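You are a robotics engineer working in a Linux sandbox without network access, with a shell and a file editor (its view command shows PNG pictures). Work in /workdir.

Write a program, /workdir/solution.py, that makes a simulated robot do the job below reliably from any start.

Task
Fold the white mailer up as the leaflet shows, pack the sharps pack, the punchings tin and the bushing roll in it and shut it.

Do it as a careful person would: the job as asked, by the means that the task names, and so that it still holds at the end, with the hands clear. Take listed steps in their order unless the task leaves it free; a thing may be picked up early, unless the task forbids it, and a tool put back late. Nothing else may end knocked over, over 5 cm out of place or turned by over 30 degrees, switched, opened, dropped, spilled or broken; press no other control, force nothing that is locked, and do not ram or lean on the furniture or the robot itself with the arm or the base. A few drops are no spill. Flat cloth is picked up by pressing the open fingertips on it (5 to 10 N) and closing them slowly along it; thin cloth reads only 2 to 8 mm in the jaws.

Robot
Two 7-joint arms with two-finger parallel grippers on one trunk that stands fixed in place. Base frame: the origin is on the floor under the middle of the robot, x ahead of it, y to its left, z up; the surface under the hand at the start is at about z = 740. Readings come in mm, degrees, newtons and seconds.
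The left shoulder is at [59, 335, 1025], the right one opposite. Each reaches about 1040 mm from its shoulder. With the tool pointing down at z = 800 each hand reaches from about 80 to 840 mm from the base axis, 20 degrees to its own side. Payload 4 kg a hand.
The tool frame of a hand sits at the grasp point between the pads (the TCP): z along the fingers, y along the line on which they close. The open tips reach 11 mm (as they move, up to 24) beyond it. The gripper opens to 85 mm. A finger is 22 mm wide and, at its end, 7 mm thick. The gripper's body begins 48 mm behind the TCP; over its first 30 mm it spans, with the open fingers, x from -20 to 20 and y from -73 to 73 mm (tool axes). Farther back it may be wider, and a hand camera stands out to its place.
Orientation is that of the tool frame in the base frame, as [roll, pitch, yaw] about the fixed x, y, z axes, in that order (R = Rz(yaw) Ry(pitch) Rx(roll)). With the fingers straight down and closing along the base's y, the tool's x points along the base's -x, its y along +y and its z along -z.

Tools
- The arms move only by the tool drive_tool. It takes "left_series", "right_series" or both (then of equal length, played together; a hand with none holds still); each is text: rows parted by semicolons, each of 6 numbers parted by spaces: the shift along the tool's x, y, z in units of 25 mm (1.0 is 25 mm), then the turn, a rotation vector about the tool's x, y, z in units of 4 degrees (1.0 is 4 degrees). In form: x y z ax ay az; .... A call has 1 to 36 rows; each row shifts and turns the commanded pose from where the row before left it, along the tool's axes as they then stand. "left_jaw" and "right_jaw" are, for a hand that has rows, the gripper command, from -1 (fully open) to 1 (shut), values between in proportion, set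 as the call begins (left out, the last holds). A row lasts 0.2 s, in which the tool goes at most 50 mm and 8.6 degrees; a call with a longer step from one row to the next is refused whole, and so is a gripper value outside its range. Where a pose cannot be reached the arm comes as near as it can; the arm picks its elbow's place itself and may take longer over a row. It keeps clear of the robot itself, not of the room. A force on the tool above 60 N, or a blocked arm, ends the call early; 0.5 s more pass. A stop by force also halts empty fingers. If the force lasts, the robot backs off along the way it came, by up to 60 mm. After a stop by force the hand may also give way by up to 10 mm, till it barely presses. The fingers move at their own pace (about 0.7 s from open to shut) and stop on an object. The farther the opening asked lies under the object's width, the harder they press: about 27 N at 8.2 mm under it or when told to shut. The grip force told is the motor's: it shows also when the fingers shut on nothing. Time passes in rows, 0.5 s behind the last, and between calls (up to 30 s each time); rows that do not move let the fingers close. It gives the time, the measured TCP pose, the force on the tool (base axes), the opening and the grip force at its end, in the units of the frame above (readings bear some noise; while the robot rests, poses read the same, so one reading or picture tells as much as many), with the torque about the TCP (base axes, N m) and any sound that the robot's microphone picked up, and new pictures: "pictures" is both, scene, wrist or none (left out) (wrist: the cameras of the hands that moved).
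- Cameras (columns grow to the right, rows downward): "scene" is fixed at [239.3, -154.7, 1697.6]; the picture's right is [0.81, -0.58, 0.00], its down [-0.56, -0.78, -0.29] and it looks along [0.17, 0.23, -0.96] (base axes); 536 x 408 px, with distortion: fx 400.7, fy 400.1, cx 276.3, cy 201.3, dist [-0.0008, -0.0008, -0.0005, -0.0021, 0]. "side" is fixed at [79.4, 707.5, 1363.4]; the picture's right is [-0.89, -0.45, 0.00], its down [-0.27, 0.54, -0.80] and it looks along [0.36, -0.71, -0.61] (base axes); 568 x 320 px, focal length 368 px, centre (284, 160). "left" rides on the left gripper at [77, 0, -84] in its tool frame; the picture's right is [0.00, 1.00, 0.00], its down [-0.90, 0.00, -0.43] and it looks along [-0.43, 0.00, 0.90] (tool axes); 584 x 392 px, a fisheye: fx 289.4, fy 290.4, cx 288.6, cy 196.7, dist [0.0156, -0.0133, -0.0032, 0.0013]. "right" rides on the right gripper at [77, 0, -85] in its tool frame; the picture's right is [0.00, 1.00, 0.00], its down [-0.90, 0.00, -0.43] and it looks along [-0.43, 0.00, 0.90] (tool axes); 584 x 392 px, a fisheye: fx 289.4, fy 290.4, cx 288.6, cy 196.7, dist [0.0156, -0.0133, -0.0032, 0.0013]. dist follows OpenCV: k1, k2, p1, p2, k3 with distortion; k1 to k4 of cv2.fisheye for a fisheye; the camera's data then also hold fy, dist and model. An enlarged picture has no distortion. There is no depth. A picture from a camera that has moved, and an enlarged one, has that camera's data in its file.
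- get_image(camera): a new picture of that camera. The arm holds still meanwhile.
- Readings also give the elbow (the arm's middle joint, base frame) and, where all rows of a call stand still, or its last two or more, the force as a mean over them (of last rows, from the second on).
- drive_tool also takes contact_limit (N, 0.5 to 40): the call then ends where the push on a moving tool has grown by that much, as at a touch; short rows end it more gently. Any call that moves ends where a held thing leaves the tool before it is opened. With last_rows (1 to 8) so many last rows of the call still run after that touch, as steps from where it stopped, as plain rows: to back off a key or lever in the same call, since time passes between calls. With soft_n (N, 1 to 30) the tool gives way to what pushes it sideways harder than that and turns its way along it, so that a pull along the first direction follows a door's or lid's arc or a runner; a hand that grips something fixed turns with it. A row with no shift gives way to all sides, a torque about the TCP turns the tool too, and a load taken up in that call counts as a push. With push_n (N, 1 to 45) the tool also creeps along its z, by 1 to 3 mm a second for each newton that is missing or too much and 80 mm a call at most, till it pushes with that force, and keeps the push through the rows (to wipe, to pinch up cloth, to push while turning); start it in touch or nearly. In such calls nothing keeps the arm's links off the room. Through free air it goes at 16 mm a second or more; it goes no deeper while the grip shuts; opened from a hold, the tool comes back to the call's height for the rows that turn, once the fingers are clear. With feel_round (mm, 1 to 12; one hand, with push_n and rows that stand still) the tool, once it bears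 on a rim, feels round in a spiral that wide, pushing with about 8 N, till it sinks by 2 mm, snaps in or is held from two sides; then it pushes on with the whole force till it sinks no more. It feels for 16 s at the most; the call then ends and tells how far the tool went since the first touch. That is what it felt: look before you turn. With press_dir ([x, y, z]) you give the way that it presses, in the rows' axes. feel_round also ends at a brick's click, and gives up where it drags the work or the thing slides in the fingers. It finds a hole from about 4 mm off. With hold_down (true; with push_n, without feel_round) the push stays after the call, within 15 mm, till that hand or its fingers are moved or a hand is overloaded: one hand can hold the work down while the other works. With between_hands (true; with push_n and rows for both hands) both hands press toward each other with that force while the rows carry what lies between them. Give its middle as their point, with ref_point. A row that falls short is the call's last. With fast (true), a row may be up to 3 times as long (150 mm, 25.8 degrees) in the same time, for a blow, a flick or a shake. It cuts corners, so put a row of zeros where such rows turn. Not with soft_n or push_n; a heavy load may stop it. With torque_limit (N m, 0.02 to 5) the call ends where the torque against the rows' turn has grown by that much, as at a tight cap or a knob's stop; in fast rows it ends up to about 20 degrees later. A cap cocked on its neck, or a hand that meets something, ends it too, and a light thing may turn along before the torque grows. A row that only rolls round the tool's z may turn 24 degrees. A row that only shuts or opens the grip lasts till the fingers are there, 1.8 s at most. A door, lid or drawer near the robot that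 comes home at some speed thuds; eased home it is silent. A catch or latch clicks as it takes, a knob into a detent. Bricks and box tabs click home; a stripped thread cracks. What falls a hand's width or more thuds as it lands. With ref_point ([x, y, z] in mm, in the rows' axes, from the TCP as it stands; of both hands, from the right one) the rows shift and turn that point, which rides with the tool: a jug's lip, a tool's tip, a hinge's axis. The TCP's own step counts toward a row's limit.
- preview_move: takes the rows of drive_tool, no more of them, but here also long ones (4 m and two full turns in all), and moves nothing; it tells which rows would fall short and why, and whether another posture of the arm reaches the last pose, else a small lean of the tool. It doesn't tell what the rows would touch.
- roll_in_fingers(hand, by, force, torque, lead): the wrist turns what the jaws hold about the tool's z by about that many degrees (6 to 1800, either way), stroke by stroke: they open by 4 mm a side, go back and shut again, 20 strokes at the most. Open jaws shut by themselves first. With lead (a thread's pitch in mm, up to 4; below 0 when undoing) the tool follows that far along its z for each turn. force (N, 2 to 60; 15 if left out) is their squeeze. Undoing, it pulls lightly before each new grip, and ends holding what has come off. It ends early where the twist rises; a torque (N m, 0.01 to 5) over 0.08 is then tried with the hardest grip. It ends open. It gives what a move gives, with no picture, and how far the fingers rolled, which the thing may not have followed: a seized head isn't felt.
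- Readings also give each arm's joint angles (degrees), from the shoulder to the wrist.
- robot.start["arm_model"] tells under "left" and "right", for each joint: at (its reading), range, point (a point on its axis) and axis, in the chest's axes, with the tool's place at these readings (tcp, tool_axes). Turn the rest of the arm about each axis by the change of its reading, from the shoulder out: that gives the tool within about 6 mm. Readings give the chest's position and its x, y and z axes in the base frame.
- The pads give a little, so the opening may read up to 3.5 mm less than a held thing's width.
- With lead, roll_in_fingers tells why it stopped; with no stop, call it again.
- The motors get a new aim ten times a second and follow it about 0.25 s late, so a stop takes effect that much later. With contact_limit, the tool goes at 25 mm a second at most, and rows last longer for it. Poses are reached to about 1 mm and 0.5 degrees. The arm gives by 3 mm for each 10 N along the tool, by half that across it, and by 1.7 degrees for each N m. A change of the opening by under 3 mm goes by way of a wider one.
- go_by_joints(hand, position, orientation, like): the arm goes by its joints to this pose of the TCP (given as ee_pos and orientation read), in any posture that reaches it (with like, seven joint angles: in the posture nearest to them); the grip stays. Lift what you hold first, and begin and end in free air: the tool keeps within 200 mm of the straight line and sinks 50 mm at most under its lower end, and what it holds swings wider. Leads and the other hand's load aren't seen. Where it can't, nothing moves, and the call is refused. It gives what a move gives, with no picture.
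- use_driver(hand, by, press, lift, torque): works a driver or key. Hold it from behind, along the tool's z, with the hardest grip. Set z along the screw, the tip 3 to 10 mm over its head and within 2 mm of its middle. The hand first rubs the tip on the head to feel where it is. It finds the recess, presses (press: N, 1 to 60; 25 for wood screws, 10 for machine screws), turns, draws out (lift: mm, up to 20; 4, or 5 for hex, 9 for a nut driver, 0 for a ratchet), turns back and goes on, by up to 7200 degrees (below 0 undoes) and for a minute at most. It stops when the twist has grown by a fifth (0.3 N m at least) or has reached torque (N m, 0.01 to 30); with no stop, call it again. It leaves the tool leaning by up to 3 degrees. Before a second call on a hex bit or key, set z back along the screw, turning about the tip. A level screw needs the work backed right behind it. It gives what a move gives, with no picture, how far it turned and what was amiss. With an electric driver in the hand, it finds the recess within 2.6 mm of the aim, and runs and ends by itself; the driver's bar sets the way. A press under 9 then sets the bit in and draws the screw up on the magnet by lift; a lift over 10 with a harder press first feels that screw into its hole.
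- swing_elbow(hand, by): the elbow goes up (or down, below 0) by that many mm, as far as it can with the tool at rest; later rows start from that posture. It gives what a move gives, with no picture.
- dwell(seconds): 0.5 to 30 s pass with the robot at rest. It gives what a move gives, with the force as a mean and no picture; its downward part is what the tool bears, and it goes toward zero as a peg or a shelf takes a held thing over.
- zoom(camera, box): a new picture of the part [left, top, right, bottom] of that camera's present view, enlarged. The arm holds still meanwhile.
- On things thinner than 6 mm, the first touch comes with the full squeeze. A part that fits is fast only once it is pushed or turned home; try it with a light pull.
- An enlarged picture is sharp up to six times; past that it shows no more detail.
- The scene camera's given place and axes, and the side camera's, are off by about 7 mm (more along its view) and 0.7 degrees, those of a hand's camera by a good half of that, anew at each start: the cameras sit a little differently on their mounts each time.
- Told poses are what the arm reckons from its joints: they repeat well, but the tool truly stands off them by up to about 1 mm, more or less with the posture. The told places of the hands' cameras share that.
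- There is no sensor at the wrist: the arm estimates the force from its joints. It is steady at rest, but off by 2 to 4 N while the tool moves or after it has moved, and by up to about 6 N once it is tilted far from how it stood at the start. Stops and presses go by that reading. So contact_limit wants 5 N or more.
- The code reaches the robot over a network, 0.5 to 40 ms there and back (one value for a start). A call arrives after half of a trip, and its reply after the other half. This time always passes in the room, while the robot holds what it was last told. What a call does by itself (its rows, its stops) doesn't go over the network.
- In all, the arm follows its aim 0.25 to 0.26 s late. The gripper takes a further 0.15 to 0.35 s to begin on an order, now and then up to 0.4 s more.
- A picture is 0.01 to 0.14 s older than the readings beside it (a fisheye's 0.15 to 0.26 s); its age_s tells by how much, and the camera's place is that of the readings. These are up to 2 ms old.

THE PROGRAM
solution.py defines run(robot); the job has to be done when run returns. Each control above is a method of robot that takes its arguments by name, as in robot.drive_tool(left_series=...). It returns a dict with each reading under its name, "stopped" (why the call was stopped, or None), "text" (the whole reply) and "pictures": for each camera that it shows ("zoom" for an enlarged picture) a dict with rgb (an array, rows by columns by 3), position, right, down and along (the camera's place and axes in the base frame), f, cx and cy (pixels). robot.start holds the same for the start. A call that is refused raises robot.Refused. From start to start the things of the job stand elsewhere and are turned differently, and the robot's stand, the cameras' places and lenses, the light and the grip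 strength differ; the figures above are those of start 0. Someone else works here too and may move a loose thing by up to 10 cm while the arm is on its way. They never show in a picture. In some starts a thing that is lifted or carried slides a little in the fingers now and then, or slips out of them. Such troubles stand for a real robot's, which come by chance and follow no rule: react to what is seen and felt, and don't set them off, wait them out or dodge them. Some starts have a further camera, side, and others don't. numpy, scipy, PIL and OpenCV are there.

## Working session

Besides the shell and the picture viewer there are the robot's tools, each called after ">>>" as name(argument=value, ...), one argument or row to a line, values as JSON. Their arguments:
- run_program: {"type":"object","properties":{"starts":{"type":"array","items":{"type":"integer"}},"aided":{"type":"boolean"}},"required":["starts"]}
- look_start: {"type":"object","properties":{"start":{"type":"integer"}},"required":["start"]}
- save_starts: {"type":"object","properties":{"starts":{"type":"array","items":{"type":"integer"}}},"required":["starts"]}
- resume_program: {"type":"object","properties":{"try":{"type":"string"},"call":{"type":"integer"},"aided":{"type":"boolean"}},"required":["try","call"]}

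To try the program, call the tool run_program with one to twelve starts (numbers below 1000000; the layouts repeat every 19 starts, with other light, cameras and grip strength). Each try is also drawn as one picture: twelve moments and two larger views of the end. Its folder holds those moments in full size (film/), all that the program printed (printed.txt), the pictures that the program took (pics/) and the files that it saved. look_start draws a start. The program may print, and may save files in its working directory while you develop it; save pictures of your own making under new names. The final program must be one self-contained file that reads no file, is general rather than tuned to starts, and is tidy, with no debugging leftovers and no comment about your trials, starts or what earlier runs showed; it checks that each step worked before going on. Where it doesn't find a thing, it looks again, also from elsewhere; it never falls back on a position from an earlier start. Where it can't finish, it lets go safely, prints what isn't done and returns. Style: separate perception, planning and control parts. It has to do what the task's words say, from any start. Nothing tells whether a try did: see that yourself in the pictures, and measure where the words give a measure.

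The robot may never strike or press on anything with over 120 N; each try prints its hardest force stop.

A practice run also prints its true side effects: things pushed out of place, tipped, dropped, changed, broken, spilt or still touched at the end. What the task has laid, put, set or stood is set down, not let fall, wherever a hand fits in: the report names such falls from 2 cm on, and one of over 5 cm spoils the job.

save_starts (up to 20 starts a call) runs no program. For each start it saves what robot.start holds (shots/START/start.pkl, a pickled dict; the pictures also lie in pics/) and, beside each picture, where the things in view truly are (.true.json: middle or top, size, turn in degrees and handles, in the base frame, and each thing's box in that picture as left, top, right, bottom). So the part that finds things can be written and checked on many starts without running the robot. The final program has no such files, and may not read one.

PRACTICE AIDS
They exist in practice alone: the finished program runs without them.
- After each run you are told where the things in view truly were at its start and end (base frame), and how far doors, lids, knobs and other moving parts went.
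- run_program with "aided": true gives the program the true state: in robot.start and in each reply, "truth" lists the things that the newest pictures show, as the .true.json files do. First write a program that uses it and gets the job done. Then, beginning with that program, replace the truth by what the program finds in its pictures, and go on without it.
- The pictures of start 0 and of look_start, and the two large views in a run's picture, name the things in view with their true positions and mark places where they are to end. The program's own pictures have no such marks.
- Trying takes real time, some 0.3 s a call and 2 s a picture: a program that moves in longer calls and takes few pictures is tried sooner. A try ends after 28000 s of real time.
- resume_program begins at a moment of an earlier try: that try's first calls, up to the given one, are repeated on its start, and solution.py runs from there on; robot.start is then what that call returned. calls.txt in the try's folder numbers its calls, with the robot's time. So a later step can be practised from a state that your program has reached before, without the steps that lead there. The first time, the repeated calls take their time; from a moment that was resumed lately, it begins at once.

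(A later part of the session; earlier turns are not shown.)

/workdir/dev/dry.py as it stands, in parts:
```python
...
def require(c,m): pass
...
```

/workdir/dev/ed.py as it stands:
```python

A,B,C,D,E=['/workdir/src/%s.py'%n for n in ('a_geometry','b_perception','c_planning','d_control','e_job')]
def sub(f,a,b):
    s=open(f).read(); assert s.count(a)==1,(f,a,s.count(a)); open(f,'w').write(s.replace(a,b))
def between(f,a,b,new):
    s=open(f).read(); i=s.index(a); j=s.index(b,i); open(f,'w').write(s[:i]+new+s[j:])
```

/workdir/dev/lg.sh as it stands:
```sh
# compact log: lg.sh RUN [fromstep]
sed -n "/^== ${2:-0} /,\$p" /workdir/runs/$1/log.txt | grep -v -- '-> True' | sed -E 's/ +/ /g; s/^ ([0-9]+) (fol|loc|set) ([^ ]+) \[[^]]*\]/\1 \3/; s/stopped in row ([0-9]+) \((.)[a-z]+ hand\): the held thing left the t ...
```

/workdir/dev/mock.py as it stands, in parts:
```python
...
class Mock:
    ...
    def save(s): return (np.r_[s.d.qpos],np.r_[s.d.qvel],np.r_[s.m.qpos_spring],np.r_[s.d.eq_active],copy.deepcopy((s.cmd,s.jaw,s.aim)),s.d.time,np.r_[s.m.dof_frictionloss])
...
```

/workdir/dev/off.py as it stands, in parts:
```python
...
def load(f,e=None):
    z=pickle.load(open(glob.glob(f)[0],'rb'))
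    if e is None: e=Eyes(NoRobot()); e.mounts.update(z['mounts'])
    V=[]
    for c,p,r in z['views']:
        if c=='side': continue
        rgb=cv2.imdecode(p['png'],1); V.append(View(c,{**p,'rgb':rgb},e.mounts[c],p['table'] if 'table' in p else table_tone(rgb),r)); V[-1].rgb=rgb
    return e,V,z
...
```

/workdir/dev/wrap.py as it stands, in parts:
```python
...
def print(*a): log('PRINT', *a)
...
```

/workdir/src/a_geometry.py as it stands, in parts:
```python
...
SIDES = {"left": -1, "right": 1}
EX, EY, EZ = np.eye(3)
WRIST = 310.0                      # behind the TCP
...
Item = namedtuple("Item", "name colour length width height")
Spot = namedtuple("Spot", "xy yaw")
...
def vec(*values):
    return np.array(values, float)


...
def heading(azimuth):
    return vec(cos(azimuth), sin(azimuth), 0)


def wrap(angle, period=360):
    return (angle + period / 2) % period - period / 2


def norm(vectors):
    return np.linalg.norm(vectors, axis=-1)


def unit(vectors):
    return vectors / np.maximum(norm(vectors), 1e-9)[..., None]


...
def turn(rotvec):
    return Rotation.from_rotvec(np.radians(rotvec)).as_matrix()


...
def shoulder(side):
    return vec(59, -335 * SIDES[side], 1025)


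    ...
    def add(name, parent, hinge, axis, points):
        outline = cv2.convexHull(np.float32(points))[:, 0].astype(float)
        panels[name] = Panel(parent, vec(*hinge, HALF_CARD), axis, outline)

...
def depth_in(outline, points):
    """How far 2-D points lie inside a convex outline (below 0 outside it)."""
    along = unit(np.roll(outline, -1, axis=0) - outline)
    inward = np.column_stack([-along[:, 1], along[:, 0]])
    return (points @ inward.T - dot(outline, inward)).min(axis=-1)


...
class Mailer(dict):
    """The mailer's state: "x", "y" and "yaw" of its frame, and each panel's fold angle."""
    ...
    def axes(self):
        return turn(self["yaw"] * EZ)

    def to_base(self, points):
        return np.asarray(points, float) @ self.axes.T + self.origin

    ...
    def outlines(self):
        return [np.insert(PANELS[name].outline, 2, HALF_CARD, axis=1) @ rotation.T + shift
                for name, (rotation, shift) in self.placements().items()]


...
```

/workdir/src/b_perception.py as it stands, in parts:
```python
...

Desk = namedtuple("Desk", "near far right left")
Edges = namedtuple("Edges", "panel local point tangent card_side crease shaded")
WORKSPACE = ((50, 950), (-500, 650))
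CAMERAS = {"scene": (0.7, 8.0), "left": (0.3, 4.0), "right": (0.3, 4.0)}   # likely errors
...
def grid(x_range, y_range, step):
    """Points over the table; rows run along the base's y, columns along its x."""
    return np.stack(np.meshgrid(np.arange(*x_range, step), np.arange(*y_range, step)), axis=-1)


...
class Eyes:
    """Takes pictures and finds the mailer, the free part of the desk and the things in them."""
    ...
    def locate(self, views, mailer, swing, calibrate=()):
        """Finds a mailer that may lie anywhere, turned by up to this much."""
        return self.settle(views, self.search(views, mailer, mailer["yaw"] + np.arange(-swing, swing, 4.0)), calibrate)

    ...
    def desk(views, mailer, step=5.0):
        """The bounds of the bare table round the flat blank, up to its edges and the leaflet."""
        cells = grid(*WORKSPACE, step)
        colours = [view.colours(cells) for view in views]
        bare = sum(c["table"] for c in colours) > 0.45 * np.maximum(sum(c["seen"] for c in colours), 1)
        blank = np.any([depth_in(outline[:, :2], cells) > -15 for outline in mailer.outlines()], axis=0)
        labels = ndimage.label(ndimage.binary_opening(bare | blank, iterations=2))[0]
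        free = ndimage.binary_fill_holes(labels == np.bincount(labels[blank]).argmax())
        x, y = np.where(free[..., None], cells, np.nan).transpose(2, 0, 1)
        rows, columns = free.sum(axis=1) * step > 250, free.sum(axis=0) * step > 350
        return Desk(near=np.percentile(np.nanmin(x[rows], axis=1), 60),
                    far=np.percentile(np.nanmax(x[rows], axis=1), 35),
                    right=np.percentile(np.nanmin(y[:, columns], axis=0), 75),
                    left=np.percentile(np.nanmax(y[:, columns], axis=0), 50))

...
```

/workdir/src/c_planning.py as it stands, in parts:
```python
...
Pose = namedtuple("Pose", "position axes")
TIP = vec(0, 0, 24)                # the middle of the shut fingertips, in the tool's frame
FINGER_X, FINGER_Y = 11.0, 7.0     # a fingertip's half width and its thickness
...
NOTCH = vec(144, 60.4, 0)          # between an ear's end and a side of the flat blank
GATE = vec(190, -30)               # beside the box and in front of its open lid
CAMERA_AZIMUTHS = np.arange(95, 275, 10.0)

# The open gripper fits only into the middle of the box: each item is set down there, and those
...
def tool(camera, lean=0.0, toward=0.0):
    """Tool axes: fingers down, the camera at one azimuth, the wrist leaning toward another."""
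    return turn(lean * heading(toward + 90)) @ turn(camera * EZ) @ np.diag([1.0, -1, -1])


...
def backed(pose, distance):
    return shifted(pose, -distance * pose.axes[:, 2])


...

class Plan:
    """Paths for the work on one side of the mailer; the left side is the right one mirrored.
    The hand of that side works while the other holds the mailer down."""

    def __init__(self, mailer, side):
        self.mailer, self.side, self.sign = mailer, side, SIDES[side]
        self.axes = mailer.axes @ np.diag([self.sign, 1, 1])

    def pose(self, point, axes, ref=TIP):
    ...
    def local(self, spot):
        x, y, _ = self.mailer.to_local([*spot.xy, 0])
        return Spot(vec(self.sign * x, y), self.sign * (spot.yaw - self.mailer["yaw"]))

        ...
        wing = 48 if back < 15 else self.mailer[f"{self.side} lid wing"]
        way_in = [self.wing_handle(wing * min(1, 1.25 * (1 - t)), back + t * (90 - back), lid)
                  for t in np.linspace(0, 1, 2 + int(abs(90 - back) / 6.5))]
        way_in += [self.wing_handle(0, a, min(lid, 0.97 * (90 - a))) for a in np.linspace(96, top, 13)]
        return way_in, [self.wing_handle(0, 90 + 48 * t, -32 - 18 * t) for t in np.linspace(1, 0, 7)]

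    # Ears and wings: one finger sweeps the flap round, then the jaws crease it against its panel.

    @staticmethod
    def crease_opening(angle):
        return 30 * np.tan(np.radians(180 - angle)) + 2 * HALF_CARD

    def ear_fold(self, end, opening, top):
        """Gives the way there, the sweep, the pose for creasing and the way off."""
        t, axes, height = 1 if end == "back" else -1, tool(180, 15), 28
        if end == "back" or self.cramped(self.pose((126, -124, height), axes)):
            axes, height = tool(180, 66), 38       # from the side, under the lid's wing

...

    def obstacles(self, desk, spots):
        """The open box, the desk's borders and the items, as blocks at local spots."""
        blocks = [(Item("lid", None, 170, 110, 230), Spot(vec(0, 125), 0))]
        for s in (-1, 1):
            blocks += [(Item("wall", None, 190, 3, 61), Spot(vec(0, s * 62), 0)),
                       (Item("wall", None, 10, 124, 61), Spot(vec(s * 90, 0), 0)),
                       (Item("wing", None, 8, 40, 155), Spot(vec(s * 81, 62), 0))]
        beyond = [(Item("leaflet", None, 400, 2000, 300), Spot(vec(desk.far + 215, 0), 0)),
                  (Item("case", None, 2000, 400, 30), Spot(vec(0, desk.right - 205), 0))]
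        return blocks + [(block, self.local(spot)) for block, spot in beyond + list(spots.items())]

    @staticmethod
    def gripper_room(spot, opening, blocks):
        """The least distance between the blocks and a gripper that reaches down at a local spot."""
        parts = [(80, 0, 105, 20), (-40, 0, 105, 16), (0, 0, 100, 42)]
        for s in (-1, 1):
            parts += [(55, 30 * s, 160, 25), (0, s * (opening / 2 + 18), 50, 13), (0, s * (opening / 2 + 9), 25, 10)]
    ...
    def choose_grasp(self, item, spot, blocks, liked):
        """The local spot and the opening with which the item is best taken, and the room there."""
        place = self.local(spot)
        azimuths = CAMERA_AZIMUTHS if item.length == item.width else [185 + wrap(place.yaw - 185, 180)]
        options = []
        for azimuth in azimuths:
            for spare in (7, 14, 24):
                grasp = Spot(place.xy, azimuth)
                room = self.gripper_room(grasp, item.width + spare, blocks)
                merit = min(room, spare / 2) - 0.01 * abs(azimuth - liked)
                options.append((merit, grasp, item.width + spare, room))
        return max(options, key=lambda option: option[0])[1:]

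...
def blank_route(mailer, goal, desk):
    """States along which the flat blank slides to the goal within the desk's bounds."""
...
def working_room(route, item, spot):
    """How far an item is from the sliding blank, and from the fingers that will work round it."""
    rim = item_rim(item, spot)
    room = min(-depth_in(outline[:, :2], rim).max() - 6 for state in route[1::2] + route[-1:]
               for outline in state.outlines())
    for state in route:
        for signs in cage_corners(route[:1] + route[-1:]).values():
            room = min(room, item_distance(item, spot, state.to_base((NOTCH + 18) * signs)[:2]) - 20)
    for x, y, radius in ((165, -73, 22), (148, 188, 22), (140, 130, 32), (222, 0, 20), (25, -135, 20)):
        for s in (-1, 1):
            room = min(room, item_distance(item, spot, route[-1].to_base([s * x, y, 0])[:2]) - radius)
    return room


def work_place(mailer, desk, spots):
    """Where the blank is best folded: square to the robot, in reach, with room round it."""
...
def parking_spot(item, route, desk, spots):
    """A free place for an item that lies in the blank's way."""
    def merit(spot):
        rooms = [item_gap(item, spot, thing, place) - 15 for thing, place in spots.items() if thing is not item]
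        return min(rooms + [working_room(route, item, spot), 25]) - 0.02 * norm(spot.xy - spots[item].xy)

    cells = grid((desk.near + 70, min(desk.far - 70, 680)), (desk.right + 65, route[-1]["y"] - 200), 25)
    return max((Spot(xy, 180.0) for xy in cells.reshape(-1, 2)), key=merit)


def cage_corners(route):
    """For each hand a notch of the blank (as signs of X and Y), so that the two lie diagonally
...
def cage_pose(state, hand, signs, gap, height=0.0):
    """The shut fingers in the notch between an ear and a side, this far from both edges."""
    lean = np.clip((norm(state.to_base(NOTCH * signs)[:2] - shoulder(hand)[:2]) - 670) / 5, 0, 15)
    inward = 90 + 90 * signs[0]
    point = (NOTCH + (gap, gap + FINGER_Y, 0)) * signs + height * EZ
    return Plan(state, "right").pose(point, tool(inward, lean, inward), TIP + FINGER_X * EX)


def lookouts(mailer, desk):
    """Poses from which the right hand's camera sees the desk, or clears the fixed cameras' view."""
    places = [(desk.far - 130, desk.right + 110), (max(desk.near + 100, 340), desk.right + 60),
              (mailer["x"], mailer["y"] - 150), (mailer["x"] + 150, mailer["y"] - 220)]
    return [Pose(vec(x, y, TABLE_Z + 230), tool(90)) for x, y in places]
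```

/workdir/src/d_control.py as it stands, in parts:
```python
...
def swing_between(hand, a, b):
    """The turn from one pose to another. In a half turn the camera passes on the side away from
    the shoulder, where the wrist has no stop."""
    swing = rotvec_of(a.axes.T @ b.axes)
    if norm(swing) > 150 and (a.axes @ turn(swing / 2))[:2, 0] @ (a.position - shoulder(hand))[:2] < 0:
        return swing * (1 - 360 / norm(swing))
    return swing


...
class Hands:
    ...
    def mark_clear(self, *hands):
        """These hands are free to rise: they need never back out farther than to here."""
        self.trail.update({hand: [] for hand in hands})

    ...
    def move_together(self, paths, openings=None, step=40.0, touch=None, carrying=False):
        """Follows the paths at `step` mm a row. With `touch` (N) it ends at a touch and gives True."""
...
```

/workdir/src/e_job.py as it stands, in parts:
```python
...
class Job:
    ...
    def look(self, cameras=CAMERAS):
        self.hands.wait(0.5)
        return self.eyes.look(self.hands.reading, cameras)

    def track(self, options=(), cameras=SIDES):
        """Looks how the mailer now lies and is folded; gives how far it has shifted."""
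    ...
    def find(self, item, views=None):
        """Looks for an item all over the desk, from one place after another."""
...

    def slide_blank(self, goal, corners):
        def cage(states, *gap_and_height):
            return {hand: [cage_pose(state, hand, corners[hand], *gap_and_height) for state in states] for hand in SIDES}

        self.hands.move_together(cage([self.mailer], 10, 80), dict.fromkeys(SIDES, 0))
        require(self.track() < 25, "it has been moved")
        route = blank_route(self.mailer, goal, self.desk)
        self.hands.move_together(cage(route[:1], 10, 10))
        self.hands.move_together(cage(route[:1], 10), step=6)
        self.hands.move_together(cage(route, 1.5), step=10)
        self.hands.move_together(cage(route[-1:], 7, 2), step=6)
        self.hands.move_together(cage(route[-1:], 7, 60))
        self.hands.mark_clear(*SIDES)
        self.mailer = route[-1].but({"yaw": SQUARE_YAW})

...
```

View /workdir/dev/m0.png

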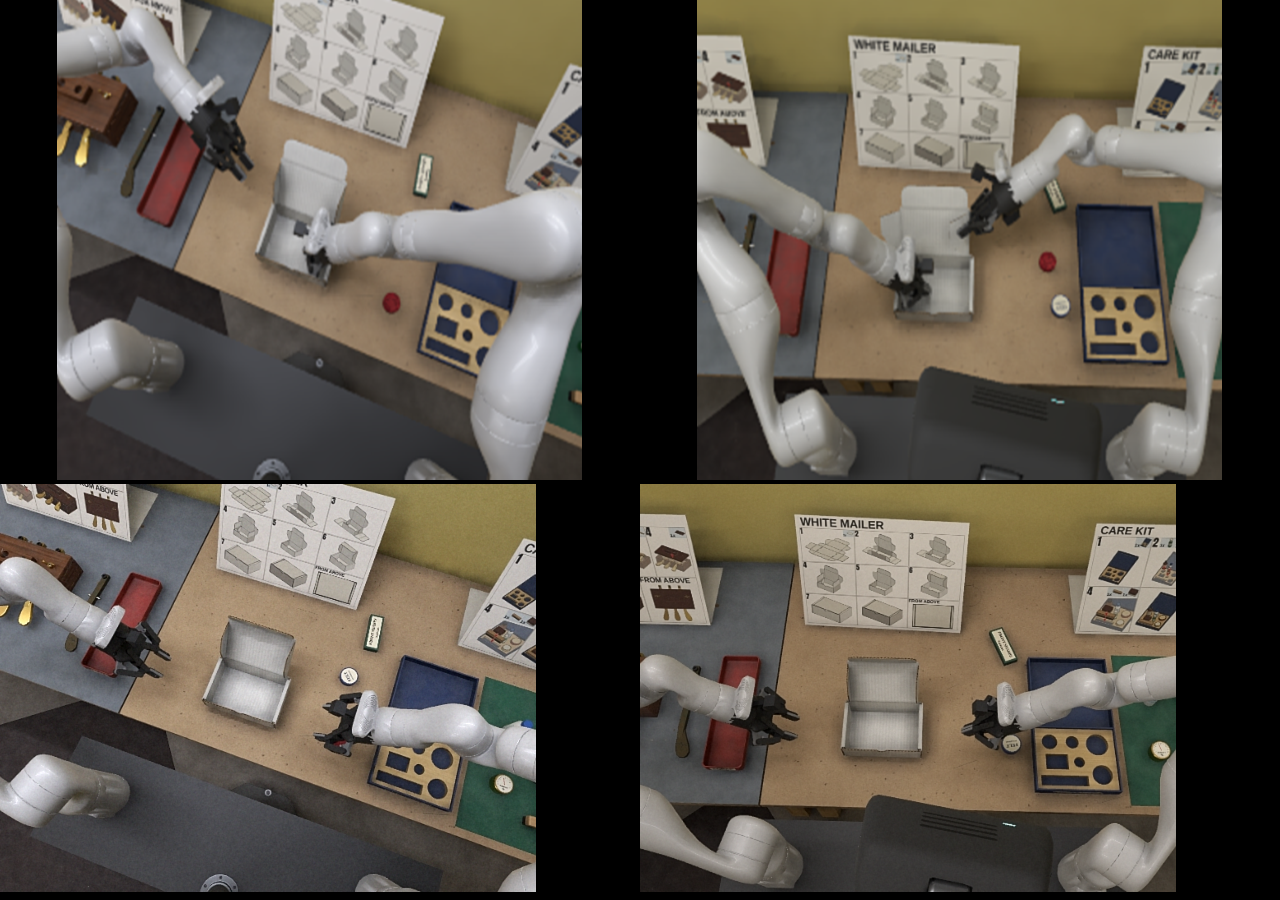

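```bash
cd /workdir; cat dev/t5.py | head -30; cat > dev/t9.py <<'E'
exec(open('/workdir/dev/off.py').read())
import json
j=json.load(open(sorted(glob.glob('runs/052_start18/pics/*scene.json'))[-1]))
print(list(j)[:20])
def ray(u,v): return unit(vec(*j['right'])*(u-j['cx'])/j['f']+vec(*j['down'])*(v-j['cy'])/j['f']+vec(*j['along']))
c=vec(*j['position'])
def on(u,v,z): r=ray(u,v); return c+r*(z-c[2])/r[2]
a,b=on(803-640,628-484,742),on(960-640,632-484,742); print(a,b,norm(a-b))
for z in range(900,1050,20): p,q=on(794-640,515-484,z),on(969-640,522-484,z); print(p,q,norm(p-q))
print('edge',on(1020-640,572-484,740),'easel2',on(1069-640,633-484,742))
for s in range(19):
    st=pickle.load(open(f'shots/{s}/start.pkl','rb'))
    class R:
        start=st
        def get_image(s,camera): return st
    e=Eyes(R()); views=e.look(st); m=e.locate(views,Mailer(x=500),180,CAMERAS).mailer; d=e.desk(views,m); step=5.
    cells = grid(*WORKSPACE, step)
    colours = [view.colours(cells) for view in views]
    bare = sum(c["table"] for c in colours) > 0.45 * np.maximum(sum(c["seen"] for c in colours), 1)
    blank = np.any([depth_in(outline[:, :2], cells) > -15 for outline in m.outlines()], axis=0)
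    labels = ndimage.label(ndimage.binary_opening(bare | blank, iterations=2))[0]
    free = ndimage.binary_fill_holes(labels == np.bincount(labels[blank]).argmax())
    col=int((d.far+40-50)/5); ys=cells[:,col,1][free[:,col]]
    print(s,np.array(d),[ (int(g[0]),int(g[-1])) for g in np.split(ys,np.flatnonzero(np.diff(ys)>6)+1) if len(g)], cells[...,0][free].max())
E
python dev/t9.py
```

```text
exec(open('/workdir/dev/off.py').read()); sys.path.insert(0,'dev'); from col import truth
for s in range(19):
    st=pickle.load(open(f'shots/{s}/start.pkl','rb')); T=truth(s)
    class R:
        start=st
        def get_image(s,camera): return st
    e=Eyes(R()); V=e.look(st); f=e.locate(V,Mailer(x=500),180,CAMERAS); d=e.desk(V,f.mailer); t=true_state(T)
    print(s,'%.2f'%f.support,f.count,vec(*[f.mailer[k]-t[k] for k in ('x','y','yaw')]),vec(*d))
print([k for k in T if 'mailer' not in k])
['position', 'right', 'down', 'along', 'f', 'cx', 'cy', 'fy', 'dist', 'model', 'age_s']
[662.5 355.5 742. ] [663.  -68.3 742. ] 423.82381191500434
[912.  378.9 900. ] [902.7 -81.1 900. ] 460.0073805033588
[894.4 372.7 920. ] [885.2 -79.2 920. ] 451.96318393951594
[876.8 366.5 940. ] [867.7 -77.3 940. ] 443.91898737567294
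[859.1 360.3 960. ] [850.3 -75.4 960. ] 435.87479081183005
[841.5 354.2 980. ] [832.8 -73.6 980. ] 427.8305942479871
[ 823.9  348.  1000. ] [ 815.4  -71.7 1000. ] 419.78639768414416
[ 806.3  341.8 1020. ] [ 797.9  -69.8 1020. ] 411.74220112030116
[ 788.6  335.7 1040. ] [ 780.4  -67.9 1040. ] 403.6980045564582
edge [ 865.9 -239.4  740. ] easel2 [ 668.9 -361.3  742. ]
0 [ 245.  720. -195.  445.] [(-330, -125), (320, 440)] 945.0
1 [ 300.   768.8 -190.   450. ] [(-325, -30)] 945.0
2 [ 245.  710. -240.  400.] [(-375, -70), (370, 400)] 940.0
3 [ 200.  680. -245.  395.] [(-380, -130), (310, 395)] 905.0
4 [ 200.  680. -140.  500.] [(-275, -40), (395, 485)] 895.0
5 [ 290.  785. -245.  395.] [(-375, -95), (370, 395)] 945.0
6 [ 300.  770. -340.  295.] [(-475, -190), (255, 300)] 945.0
7 [ 250.  715. -245.  395.] [(-385, -65)] 945.0
8 [ 240.  715. -290.  350.] [(-425, -105)] 945.0
9 [ 245.  730. -190.  445.] [(-330, -50), (390, 445)] 945.0
10 [ 300.  780. -290.  350.] [(-425, -195), (245, 345)] 945.0
11 [ 250.   721.2 -245.   395. ] [(-380, -65)] 940.0
12 [ 200.  680. -290.  345.] [(-430, -135), (300, 330)] 895.0
13 [ 250.  735. -240.  395.] [(-380, -95), (340, 360), (380, 390)] 945.0
14 [ 200.  670. -240.  395.] [(-380, -125), (330, 395)] 895.0
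15 [ 250.  730. -290.  350.] [(-425, -160)] 940.0
16 [ 295.  765. -345.  295.] [(-480, -220), (260, 295)] 945.0
17 [ 305.  770. -240.  400.] [(-375, -75), (355, 400)] 945.0
18 [ 195.  675. -240.  400.] [(-375, -75)] 895.0
```

```bash
cd /workdir; sh dev/lg.sh 052_start9 0 | sed -n 1,32p | cut -c1-120; sed -n 20,50p runs/052_start9/moves.txt | sed -E 's/ +/ /g; s/F\[[^]]*\]//g' | cut -c1-110; python - <<'E'
from PIL import Image
import glob
f=sorted(glob.glob('runs/052_start9/film/*'))[:4]; print(f)
W=Image.new('RGB',(1280,480))
for i in range(2): W.paste(Image.open(f[i]).convert('RGB').resize((640,480)),(640*i,0))
W.save('dev/m0.png')
E
```

```text
== 0 find the mailer and the things
4 0.90/718 e [-0.8 -2.9 -0.1]
10 0.97/489 e [-5.4 0.8 -0.1]
 10 find_on_desk sharps pack (([450. , -62.5]), 65) score 0.47 e [-5. 3.5] 0
 10 find_on_desk punchings tin (([322.5, -37.5]), 0) score 0.51 e [-4.5 6.5] 0
 10 find_on_desk bushing roll (([350., -125.]), 0) score 0.74 e [-5. 4.] 0
== 1 lay the blank square
 13 find_near sharps pack (([458. , -70.5]), 66) score 0.81 e [3. -4.5] 0
 16 find_near sharps pack (([458. , -70.5]), 66) score 0.77 e [3. -4.5] 0
 26 find_near punchings tin (([323.5, -48.5]), 0) score 0.75 e [-3.5 -4.5] 0
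 29 find_near punchings tin (([322.5, -48.5]), 0) score 0.62 e [-4.5 -4.5] 0
 37 !! right hand out of reach, approached as far as the arm can: row 9 (row 9: joint 7 at its end (1 is at the shoulder
PRINT Could not lay the blank square: an arm could not go on (approached as far as the arm can: row 9 (row 9: joint 7 at
 43 !! right hand out of reach, approached as far as the arm can: row 4 (row 4: joint 7 at its end (1 is at the shoulder
PRINT While the right hand withdrew: an arm could not go on (approached as far as the arm can: row 4 (row 4: joint 7 at 
47 0.91/582 e [-1. -1.7 -0.1]
53 0.98/491 e [-5.6 1.1 -0.1]
 53 find_on_desk sharps pack (([507.5, -97.5]), 0) score 0.54 e [-5.5 2.5] 0
 53 find_on_desk punchings tin (([630., -50.]), 0) score 0.47 e [-9. 1.] 0
 53 find_on_desk bushing roll (([350., -125.]), 0) score 0.84 e [-5. 4.] 0
57 0.77/205 e [0.3 -4.5 -0.4]
81 0.62/1100 e [-5.5 1.5 -0.5]
81 0.89/673 e [-1.1 1.1 -0.6]
81 0.95/712 e [-0. -0.3 -0.4]
81 0.90/1599 e [-0.3 0.2 -0.4]
 82 find_on_desk sharps pack (([512.5, -97.5]), 0) score 0.56 e [-0.5 2.5] 0
 82 find_on_desk punchings tin (([635. , -47.5]), 0) score 0.48 e [-4. 3.5] 0
 82 find_on_desk bushing roll (([355. , -127.5]), 0) score 0.54 e [0. 1.5] 0
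== 2 fold up the front wall
87 0.95/409 e [-0.3 0.4 -0.4]
94 0.99/140 e [-1.8 -0.3 -0.4]
100 0.70/204 e [0.5 1.5 -0.3] F=25(28)
30 48 drive l [ 30.1 196. 215.6]  w85.1 r* [-201.3 -161.3 1.1]  w72.2
31 50 drive l [ 30.1 196. 215.6]  w85.1 r* [-201.3 -161.2 1.6]  w47.4
32 53 drive l [ 30. 196.1 215.7]  w85.1 r* [ 97.2 -255.7 27.9]  w47.4
33 54 drive l [ 29.9 196.1 215.8]  w85.1 r* [ 96.9 -255.9 9.1]  w47.4
34 55 drive l [ 29.8 196.1 215.7]  w85.1 r* [ 96.9 -255.9 2. ]  w47.4
35 56 drive l [ 29.9 196.1 215.7]  w85.1 r* [ 96.9 -255.8 2. ]  w54.0
36 57 drive l [ 29.8 196.1 215.7]  w85.1 r* [ 96.7 -255.9 68.6]  w54.0
37 60 drive l* [-95.8 119.3 129.7]  w0.0 r* [ 135.3 -152.4 76.9]  w0.0
38 60 drive l* [-95.6 119.6 129.8]  w0.0 r [ 135.4 -152.7 77. ]  w0.0
39 63 drive l* [ 30.3 196.8 215.7]  w0.0 r [ 135.5 -152.8 77. ]  w0.0
40 65 drive l* [ 27.7 190.4 110.4]  w0.0 r [ 135.4 -152.7 77.1]  w0.0
41 66 drive l [ 27.6 190.4 110. ]  w0.0 r* [ 135.3 -152.6 77. ]  w0.0
42 69 drive l [ 27.5 190.3 110. ]  w0.0 r* [ 97. -255.2 68. ]  w0.0
43 70 drive l [ 27.5 190.3 110. ]  w0.0 r* [ 88.7 -252.6 89.8]  w0.0
44 71 dwell l [ 27.5 190.3 110. ]  w0.0 r [ 88.7 -252.7 90.8]  w0.0
48 75 go_by l [ 30.1 197.4 216. ]  w0.0 r [ 88.6 -252.6 90.8]  w0.0
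49 86 go_by l [ 30.1 197.4 215.7]  w0.0 r [ -85.8 -185.4 216.2]  w0.0
50 87 dwell l [ 30.1 197.4 215.7]  w0.0 r [ -85.8 -185.7 216. ]  w0.0
54 94 drive l* [-164.1 77.1 80. ]  w0.0 r* [164.2 -77. 83.3]  w0.0
55 95 dwell l [-164. 77.1 80.2]  w0.0 r [164.7 -77.5 83.4]  w0.0
58 97 drive l* [-164.7 77. 9.5]  w0.0 r* [165.7 -78.2 13.2]  w0.0
59 98 drive l* [-164.4 77.2 0. ]  w0.0 r* [165.7 -77.5 3.4]  w0.0
60 105 drive l* [-51.3 189.6 -0.1]  w0.0 r* [ -18.3 -151.8 0.5]  w0.0
61 111 drive l* [ 49.5 163.5 0.2]  w0.0 r* [-173.1 -96.5 0.3]  w0.0
62 112 drive l* [ 56. 167.7 2.3]  w0.0 r* [-179.9 -100. 1.2]  w0.0
63 113 drive l* [ 55.7 167.8 60.8]  w0.0 r* [-179.9 -100.4 59.7]  w0.0
64 116 drive l* [-124.3 -49.8 110.3]  w0.0 r* [124.9 -50. 109.3]  w0.0
65 116 dwell l [-124.2 -49.6 110.1]  w0.0 r [124.7 -50. 109.4]  w0.0
68 120 drive l* [-125.3 199.5 110.9]  w0.0 r* [126.3 200.5 110.7]  w0.0
69 121 dwell l [-125.7 200.2 110.6]  w0.0 r [126.1 200.3 110.4]  w0.0
72 124 drive l* [-124.8 170.7 111.3]  w0.0 r* [125.7 170.2 111.5]  w0.0
['runs/052_start9/film/00_0s.png', 'runs/052_start9/film/01_44s.png', 'runs/052_start9/film/02_86s.png', 'runs/052_start9/film/03_136s.png']
```

View /workdir/dev/m0.png

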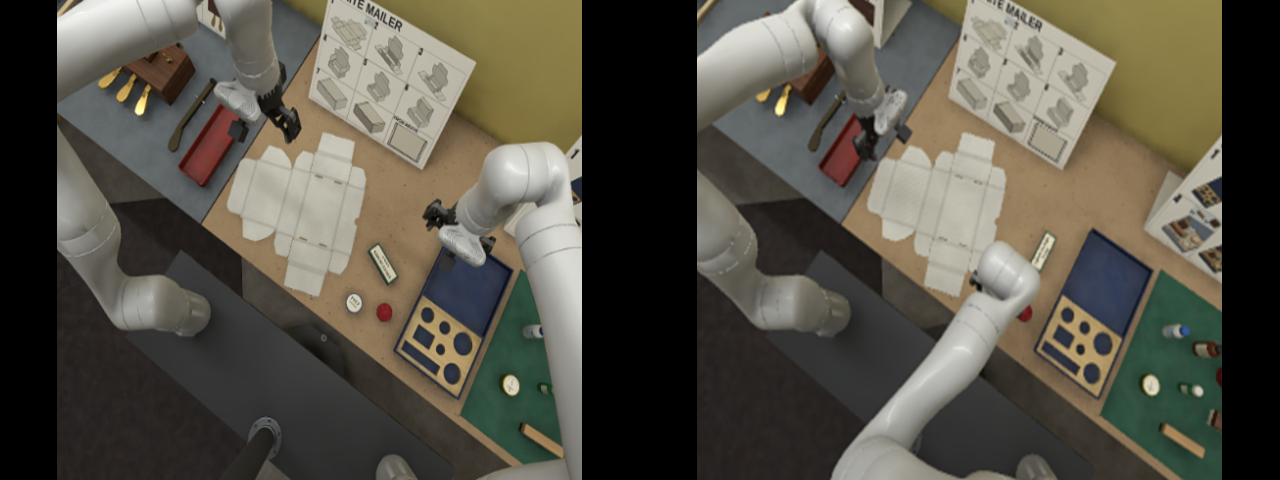

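```bash
cd /workdir; python - <<'E'
exec(open('/workdir/dev/ed.py').read())
sub(B,'Desk = namedtuple("Desk", "near far right left")','Desk = namedtuple("Desk", "near far right left leaflet_end")')
between(B,"        return Desk(near=","    @staticmethod\n    def find(",'''        far = np.percentile(np.nanmax(x[rows], axis=1), 35)
        right = np.percentile(np.nanmin(y[:, columns], axis=0), 75)
        beside_leaflet = (np.abs(x - far - 50) < 10) & (y < mailer["y"])
        return Desk(near=np.percentile(np.nanmin(x[rows], axis=1), 60), far=far, right=right,
                    left=np.percentile(np.nanmax(y[:, columns], axis=0), 50),
                    leaflet_end=np.max(y[beside_leaflet], initial=right))

''')
between(C,"    def obstacles(","    @staticmethod\n    def gripper_room",'''    def obstacles(self, desk, spots):
        """The items, the desk's borders and the open box, as blocks at local spots."""
        borders = [(Item("case", None, 2000, 400, 30), Spot(vec(0, desk.right - 205), 0)),
                   (Item("room's wall", None, 400, 2000, 300), Spot(vec(desk.far + 385, 0), 0))]
        borders += [(Item("leaning leaflet", None, 400, 1000, height), Spot(vec(desk.far + setback, desk.leaflet_end + 495), 0))
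                    for height, setback in ((60, 200), (300, 245))]
        blocks = [(block, self.local(spot)) for block, spot in borders + list(spots.items())]
        if self.mailer["back wall"] > 45:
            blocks.append((Item("lid", None, 170, 110, 230), Spot(vec(0, 125), 0)))
            for s in (-1, 1):
                blocks += [(Item("wall", None, 190, 3, 61), Spot(vec(0, s * 62), 0)),
                           (Item("wall", None, 10, 124, 61), Spot(vec(s * 90, 0), 0)),
                           (Item("wing", None, 8, 40, 155), Spot(vec(s * 81, 62), 0))]
        return blocks

''')
sub(C,'''        azimuths = CAMERA_AZIMUTHS if item.length == item.width else [185 + wrap(place.yaw - 185, 180)]
        options = []
        for azimuth in azimuths:
            for spare in (7, 14, 24):
                grasp = Spot(place.xy, azimuth)
                room = self.gripper_room(grasp, item.width + spare, blocks)
                merit = min(room, spare / 2) - 0.01 * abs(azimuth - liked)
''','''        azimuths = np.arange(5, 180, 10.0) if item.length == item.width else [85 + wrap(spot.yaw - 85, 180)]
        options = []
        for azimuth in azimuths:
            for spare in (7, 14, 24):
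                grasp = self.local(Spot(spot.xy, azimuth))
                room = self.gripper_room(grasp, item.width + spare, blocks)
                merit = min(room, spare / 2) - 0.01 * abs(wrap(grasp.yaw - liked))
''')
sub(C,'''        place = self.local(spot)
        azimuths =''','''        azimuths =''')
sub(C,"CAMERA_AZIMUTHS = np.arange(95, 275, 10.0)\n","")
sub(C,"Spot(xy, 180.0) for xy in cells","Spot(xy, 0.0) for xy in cells")
E
grep -n "def cage_corners" -A22 src/c_planning.py; cat > dev/t10.py <<'E'
exec(open('/workdir/dev/off.py').read())
d=Desk(245,730,-190,445,-50)
for yaw in range(-180,180,15):
    m=Mailer(x=474,y=165,yaw=yaw); m=blank_route(m,m,d)[-1]; goal=work_place(m,d,{}); route=blank_route(m,goal,d); c=cage_corners(route); o=[]
    for h in SIDES:
        P=[cage_pose(s,h,c[h],1.5) for s in route]; W=[backed(p,WRIST).position-shoulder(h) for p in P]
        j=np.degrees(np.unwrap([np.radians(wrap(np.degrees(np.arctan2(p.axes[1,0],p.axes[0,0])-np.arctan2(w[1],w[0])))) for p,w in zip(P,W)]))
        o+=[h,c[h][:2],'J7',vec(j[0],j[-1]).round(),'reach',vec(min(norm(np.array(W))),max(norm(np.array(W)))).round()]
    print(yaw,vec(m['x'],m['y']),*o)
E
python dev/t10.py
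```

```text
464:def cage_corners(route):
465-    """For each hand a notch of the blank (as signs of X and Y), so that the two lie diagonally
466-    opposite and the hands keep to their own sides along the route."""
467-    def spread(signs):
468-        return min(-(state.axes @ (NOTCH * signs))[1] for state in route)
469-
470-    signs = max((vec(x, y, 0) for x in (1, -1) for y in (-1, 1)), key=spread)
471-    return {hand: s * signs for hand, s in SIDES.items()}
472-
473-
474-def cage_pose(state, hand, signs, gap, height=0.0):
475-    """The shut fingers in the notch between an ear and a side, this far from both edges."""
476-    lean = np.clip((norm(state.to_base(NOTCH * signs)[:2] - shoulder(hand)[:2]) - 670) / 5, 0, 15)
477-    inward = 90 + 90 * signs[0]
478-    point = (NOTCH + (gap, gap + FINGER_Y, 0)) * signs + height * EZ
479-    return Plan(state, "right").pose(point, tool(inward, lean, inward), TIP + FINGER_X * EX)
480-
481-
482-def lookouts(mailer, desk):
483-    """Poses from which the right hand's camera sees the desk, or clears the fixed cameras' view."""
484-    places = [(desk.far - 130, desk.right + 110), (max(desk.near + 100, 340), desk.right + 60),
485-              (mailer["x"], mailer["y"] - 150), (mailer["x"] + 150, mailer["y"] - 220)]
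486-    return [Pose(vec(x, y, TABLE_Z + 230), tool(90)) for x, y in places]
-180 [474. 165.] left [-1. -1.] J7 [-170.  -75.] reach [291. 582.] right [1. 1.] J7 [-59.  56.] reach [447. 505.]
-165 [474. 165.] left [-1. -1.] J7 [-158.  -75.] reach [291. 554.] right [1. 1.] J7 [-39.  56.] reach [457. 505.]
-150 [474. 165.] left [-1. -1.] J7 [-146.  -75.] reach [291. 519.] right [1. 1.] J7 [-19.  56.] reach [470. 505.]
-135 [474. 165.] left [-1. -1.] J7 [-134.  -75.] reach [291. 480.] right [1. 1.] J7 [ 1. 56.] reach [487. 505.]
-120 [449.8 165. ] left [-1. -1.] J7 [-120.  -75.] reach [291. 412.] right [1. 1.] J7 [18. 56.] reach [498. 505.]
-105 [437. 165.] left [-1. -1.] J7 [-105.  -75.] reach [291. 355.] right [1. 1.] J7 [36. 56.] reach [505. 525.]
-90 [442.2 165. ] left [-1.  1.] J7 [-88. -80.] reach [424. 455.] right [ 1. -1.] J7 [42. 44.] reach [399. 468.]
-75 [437. 165.] left [-1.  1.] J7 [-75. -80.] reach [407. 424.] right [ 1. -1.] J7 [62. 44.] reach [399. 486.]
-60 [449.8 165. ] left [-1.  1.] J7 [-60. -80.] reach [375. 424.] right [ 1. -1.] J7 [81. 44.] reach [399. 528.]
-45 [474. 165.] left [-1.  1.] J7 [-43. -80.] reach [357. 424.] right [ 1. -1.] J7 [99. 44.] reach [399. 588.]
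-30 [474. 165.] left [-1.  1.] J7 [-24. -80.] reach [319. 424.] right [ 1. -1.] J7 [115.  44.] reach [399. 632.]
-15 [474. 165.] left [-1.  1.] J7 [ -2. -80.] reach [293. 424.] right [ 1. -1.] J7 [129.  44.] reach [399. 674.]
0 [474. 165.] left [-1.  1.] J7 [ 21. -80.] reach [281. 424.] right [ 1. -1.] J7 [141.  44.] reach [399. 680.]
15 [474. 165.] left [-1.  1.] J7 [ 45. -80.] reach [275. 424.] right [ 1. -1.] J7 [153.  44.] reach [399. 679.]
30 [474. 165.] left [-1.  1.] J7 [ 68. -71.] reach [270. 395.] right [ 1. -1.] J7 [167.  58.] reach [413. 698.]
45 [474. 165.] left [-1.  1.] J7 [ 87. -55.] reach [265. 351.] right [ 1. -1.] J7 [-179. -283.] reach [444. 718.]
60 [474. 165.] left [1. 1.] J7 [-120. -199.] reach [436. 588.] right [-1. -1.] J7 [  20. -120.] reach [450. 553.]
75 [474. 165.] left [1. 1.] J7 [-105. -188.] reach [392. 579.] right [-1. -1.] J7 [  38. -104.] reach [438. 554.]
90 [474. 165.] left [1. 1.] J7 [ -88. -177.] reach [350. 563.] right [-1. -1.] J7 [ 55. -88.] reach [426. 595.]
105 [474. 165.] left [ 1. -1.] J7 [-75.  91.] reach [259. 444.] right [-1.  1.] J7 [ 65. 172.] reach [513. 680.]
120 [474. 165.] left [ 1. -1.] J7 [-60. 108.] reach [263. 399.] right [-1.  1.] J7 [ 83. 184.] reach [547. 679.]
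135 [474. 165.] left [-1. -1.] J7 [157. 255.] reach [358. 621.] right [1. 1.] J7 [-111.   27.] reach [418. 619.]
150 [474. 165.] left [-1. -1.] J7 [168. 272.] reach [316. 617.] right [1. 1.] J7 [-95.  45.] reach [430. 576.]
165 [474. 165.] left [-1. -1.] J7 [179. 285.] reach [291. 603.] right [1. 1.] J7 [-78.  56.] reach [440. 536.]
```

```bash
cd /workdir; python - <<'E'
exec(open('/workdir/dev/ed.py').read())
sub(C,'''        azimuths = np.arange(5, 180, 10.0) if item.length == item.width else [85 + wrap(spot.yaw - 85, 180)]
        options = []
        for azimuth in azimuths:
''','''        middle = azimuth_of(spot.xy - shoulder(self.side)[:2]) + 55      # keeps the wrist off its stop
        turns = range(-80, 91, 10) if item.length == item.width else [wrap(spot.yaw - middle, 180)]
        options = []
        for azimuth in np.add(middle, turns):
''')
sub(A,'''def wrap(''','''def azimuth_of(vector):
    return np.degrees(np.arctan2(vector[1], vector[0]))


def wrap(''')
between(C,"def cage_corners(","def lookouts(",'''class Cage:
    """Both hands' shut fingers in diagonally opposite notches of the flat blank. They are chosen
    so that along a route the hands keep to their own sides and the wrists off their stops."""

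    def __init__(self, route):
        signs = max((vec(x, y, 0) for x in (1, -1) for y in (-1, 1)),
                    key=lambda signs: min(-(state.axes @ (NOTCH * signs))[1] for state in route))
        self.signs = {hand: s * signs for hand, s in SIDES.items()}
        self.camera = dict.fromkeys(SIDES, 0)      # 0 toward the blank's middle, 180 away from it
        for hand in SIDES:
            if any(abs(wrist_roll(hand, self.pose(state, hand, 0))) > 158 for state in route):
                self.camera[hand] = 180

    def pose(self, state, hand, gap, height=0.0):
        """The fingers between an ear and a side, this far from both edges."""
        signs, camera = self.signs[hand], self.camera[hand]
        lean = np.clip((norm(state.to_base(NOTCH * signs)[:2] - shoulder(hand)[:2]) - 670) / 5, 0, 15)
        inward = 90 + 90 * signs[0]
        point = (NOTCH + (gap, gap + FINGER_Y, 0)) * signs + height * EZ
        return Plan(state, "right").pose(point, tool(inward + camera, lean, inward), TIP + FINGER_X * heading(camera))

    def paths(self, states, gap, height=0.0):
        return {hand: [self.pose(state, hand, gap, height) for state in states] for hand in SIDES}


''')
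sub(C,'''    for state in route:
        for signs in cage_corners(route[:1] + route[-1:]).values():
''','''    for signs in Cage(route[:1] + route[-1:]).signs.values():
        for state in route:
''')
sub(C,'''class Plan:''','''def wrist_roll(hand, pose):
    """Roughly the last joint's angle: 0 with the camera turned away from the shoulder."""
    return wrap(azimuth_of(pose.axes[:, 0]) - azimuth_of(pose.position - shoulder(hand)))


class Plan:''')
sub(D,"if norm(swing) > 150 and (a.axes @ turn(swing / 2))[:2, 0] @ (a.position - shoulder(hand))[:2] < 0:","if norm(swing) > 150 and abs(wrist_roll(hand, Pose(a.position, a.axes @ turn(swing / 2)))) > 90:")
between(E,"    def slide_blank(","        self.hands.mark_clear(*SIDES)",'''    def slide_blank(self, goal, cage):
        self.hands.move_together(cage.paths([self.mailer], 10, 80), dict.fromkeys(SIDES, 0))
        require(self.track() < 25, "it has been moved")
        route = blank_route(self.mailer, goal, self.desk)
        self.hands.move_together(cage.paths(route[:1], 10, 10))
        self.hands.move_together(cage.paths(route[:1], 10), step=6)
        self.hands.move_together(cage.paths(route, 1.5), step=10)
        self.hands.move_together(cage.paths(route[-1:], 7, 2), step=6)
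        self.hands.move_together(cage.paths(route[-1:], 7, 60))
''')
sub(E,"cage_corners(route)","Cage(route)")
E
sed -i 's/c=cage_corners(route)/c=Cage(route)/; s/cage_pose(s,h,c\[h\],1.5)/c.pose(s,h,1.5)/; s/c\[h\]\[:2\]/c.camera[h]/' dev/t10.py; python dev/t10.py | tail -12; python dev/t5.py; python dev/dry.py $(seq 0 18) | grep -v '^{' | awk '$(NF-1)<240 || $NF>700 || /pics/' | grep -v pics
```

```text
0 [474. 165.] left 0 J7 [ 21. -80.] reach [281. 424.] right 0 J7 [141.  44.] reach [399. 680.]
15 [474. 165.] left 0 J7 [ 45. -80.] reach [275. 424.] right 0 J7 [153.  44.] reach [399. 679.]
30 [474. 165.] left 0 J7 [ 68. -71.] reach [270. 395.] right 180 J7 [ -13. -122.] reach [413. 698.]
45 [474. 165.] left 0 J7 [ 87. -55.] reach [265. 351.] right 180 J7 [   1. -103.] reach [444. 718.]
60 [474. 165.] left 180 J7 [ 60. -19.] reach [436. 588.] right 0 J7 [  20. -120.] reach [450. 553.]
75 [474. 165.] left 180 J7 [75. -8.] reach [392. 579.] right 0 J7 [  38. -104.] reach [438. 554.]
90 [474. 165.] left 180 J7 [92.  3.] reach [350. 563.] right 0 J7 [ 55. -88.] reach [426. 595.]
105 [474. 165.] left 0 J7 [-75.  91.] reach [259. 444.] right 180 J7 [-115.   -8.] reach [513. 680.]
120 [474. 165.] left 0 J7 [-60. 108.] reach [263. 399.] right 180 J7 [-97.   4.] reach [547. 679.]
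135 [474. 165.] left 180 J7 [-23.  75.] reach [358. 621.] right 0 J7 [-111.   27.] reach [418. 619.]
150 [474. 165.] left 180 J7 [-12.  92.] reach [316. 617.] right 0 J7 [-95.  45.] reach [430. 576.]
165 [474. 165.] left 180 J7 [ -1. 105.] reach [291. 603.] right 0 J7 [-78.  56.] reach [440. 536.]
0 0.98 609 [-3.44 -4.58  0.08] [ 245.  720. -195.  445. -125.]
1 0.97 666 [ 0.24 -0.74  0.2 ] [ 300.    768.75 -190.    450.    -30.  ]
2 0.91 758 [-1.66 -0.22 -0.26] [ 245.  710. -240.  400.  -70.]
3 0.97 613 [ 0.94 -4.84 -0.1 ] [ 200.  680. -245.  395. -130.]
4 0.96 582 [2.79 0.2  0.27] [ 200.  680. -140.  500.  -40.]
5 0.81 675 [-0.3  -4.1  -0.24] [ 290.  785. -245.  395.  -95.]
6 0.94 732 [-0.13 -3.43 -0.32] [ 300.  770. -340.  295. -190.]
7 0.98 617 [ 0.88 -3.12  0.39] [ 250.  715. -245.  395.  -65.]
8 0.99 594 [-1.82  0.26 -0.07] [ 240.  715. -290.  350. -100.]
9 0.90 720 [-0.76 -2.77 -0.13] [ 245.  730. -190.  445.  -50.]
10 0.95 733 [ 0.71 -1.13 -0.18] [ 300.  780. -290.  350. -195.]
11 0.97 723 [-1.96 -3.72 -0.14] [ 250.    721.25 -245.    395.    -65.  ]
12 0.97 662 [ 2.23 -2.51  0.02] [ 200.  680. -290.  345. -135.]
13 0.92 664 [ 3.11 -2.69 -0.21] [ 250.  735. -240.  395.  -95.]
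14 0.93 635 [ 0.41 -2.66 -0.07] [ 200.  670. -240.  395. -125.]
15 0.93 612 [-0.78 -3.16 -0.4 ] [ 250.  730. -290.  350. -160.]
16 0.98 793 [-3.25 -4.39 -0.26] [ 295.  765. -345.  295. -220.]
17 0.87 746 [4.21 1.11 0.03] [ 305.  770. -240.  400.  -75.]
18 0.95 625 [-4.41 -1.72  0.02] [ 195.  675. -240.  400.  -75.]
['sharps pack', 'punchings tin', 'bushing roll', 'care kit case']
0 shut the lid 320 735
1 fold in the right lid wing 354 702
1 fold in the left lid wing 347 707
1 fold the tuck flap 350 708
1 pack the sharps pack 334 714
1 shut the lid 334 749
2 shut the lid 312 724
3 fold in the right back ear 238 469
3 shut the lid 293 705
4 fold in the right back ear 238 469
4 shut the lid 295 708
5 shut the lid 299 705
7 shut the lid 310 722
8 shut the lid 294 701
9 shut the lid 320 735
10 shut the lid 310 716
11 shut the lid 296 703
14 fold in the right back ear 230 459
15 shut the lid 294 701
17 fold in the left lid wing 351 703
17 fold the tuck flap 347 706
17 shut the lid 331 743
```

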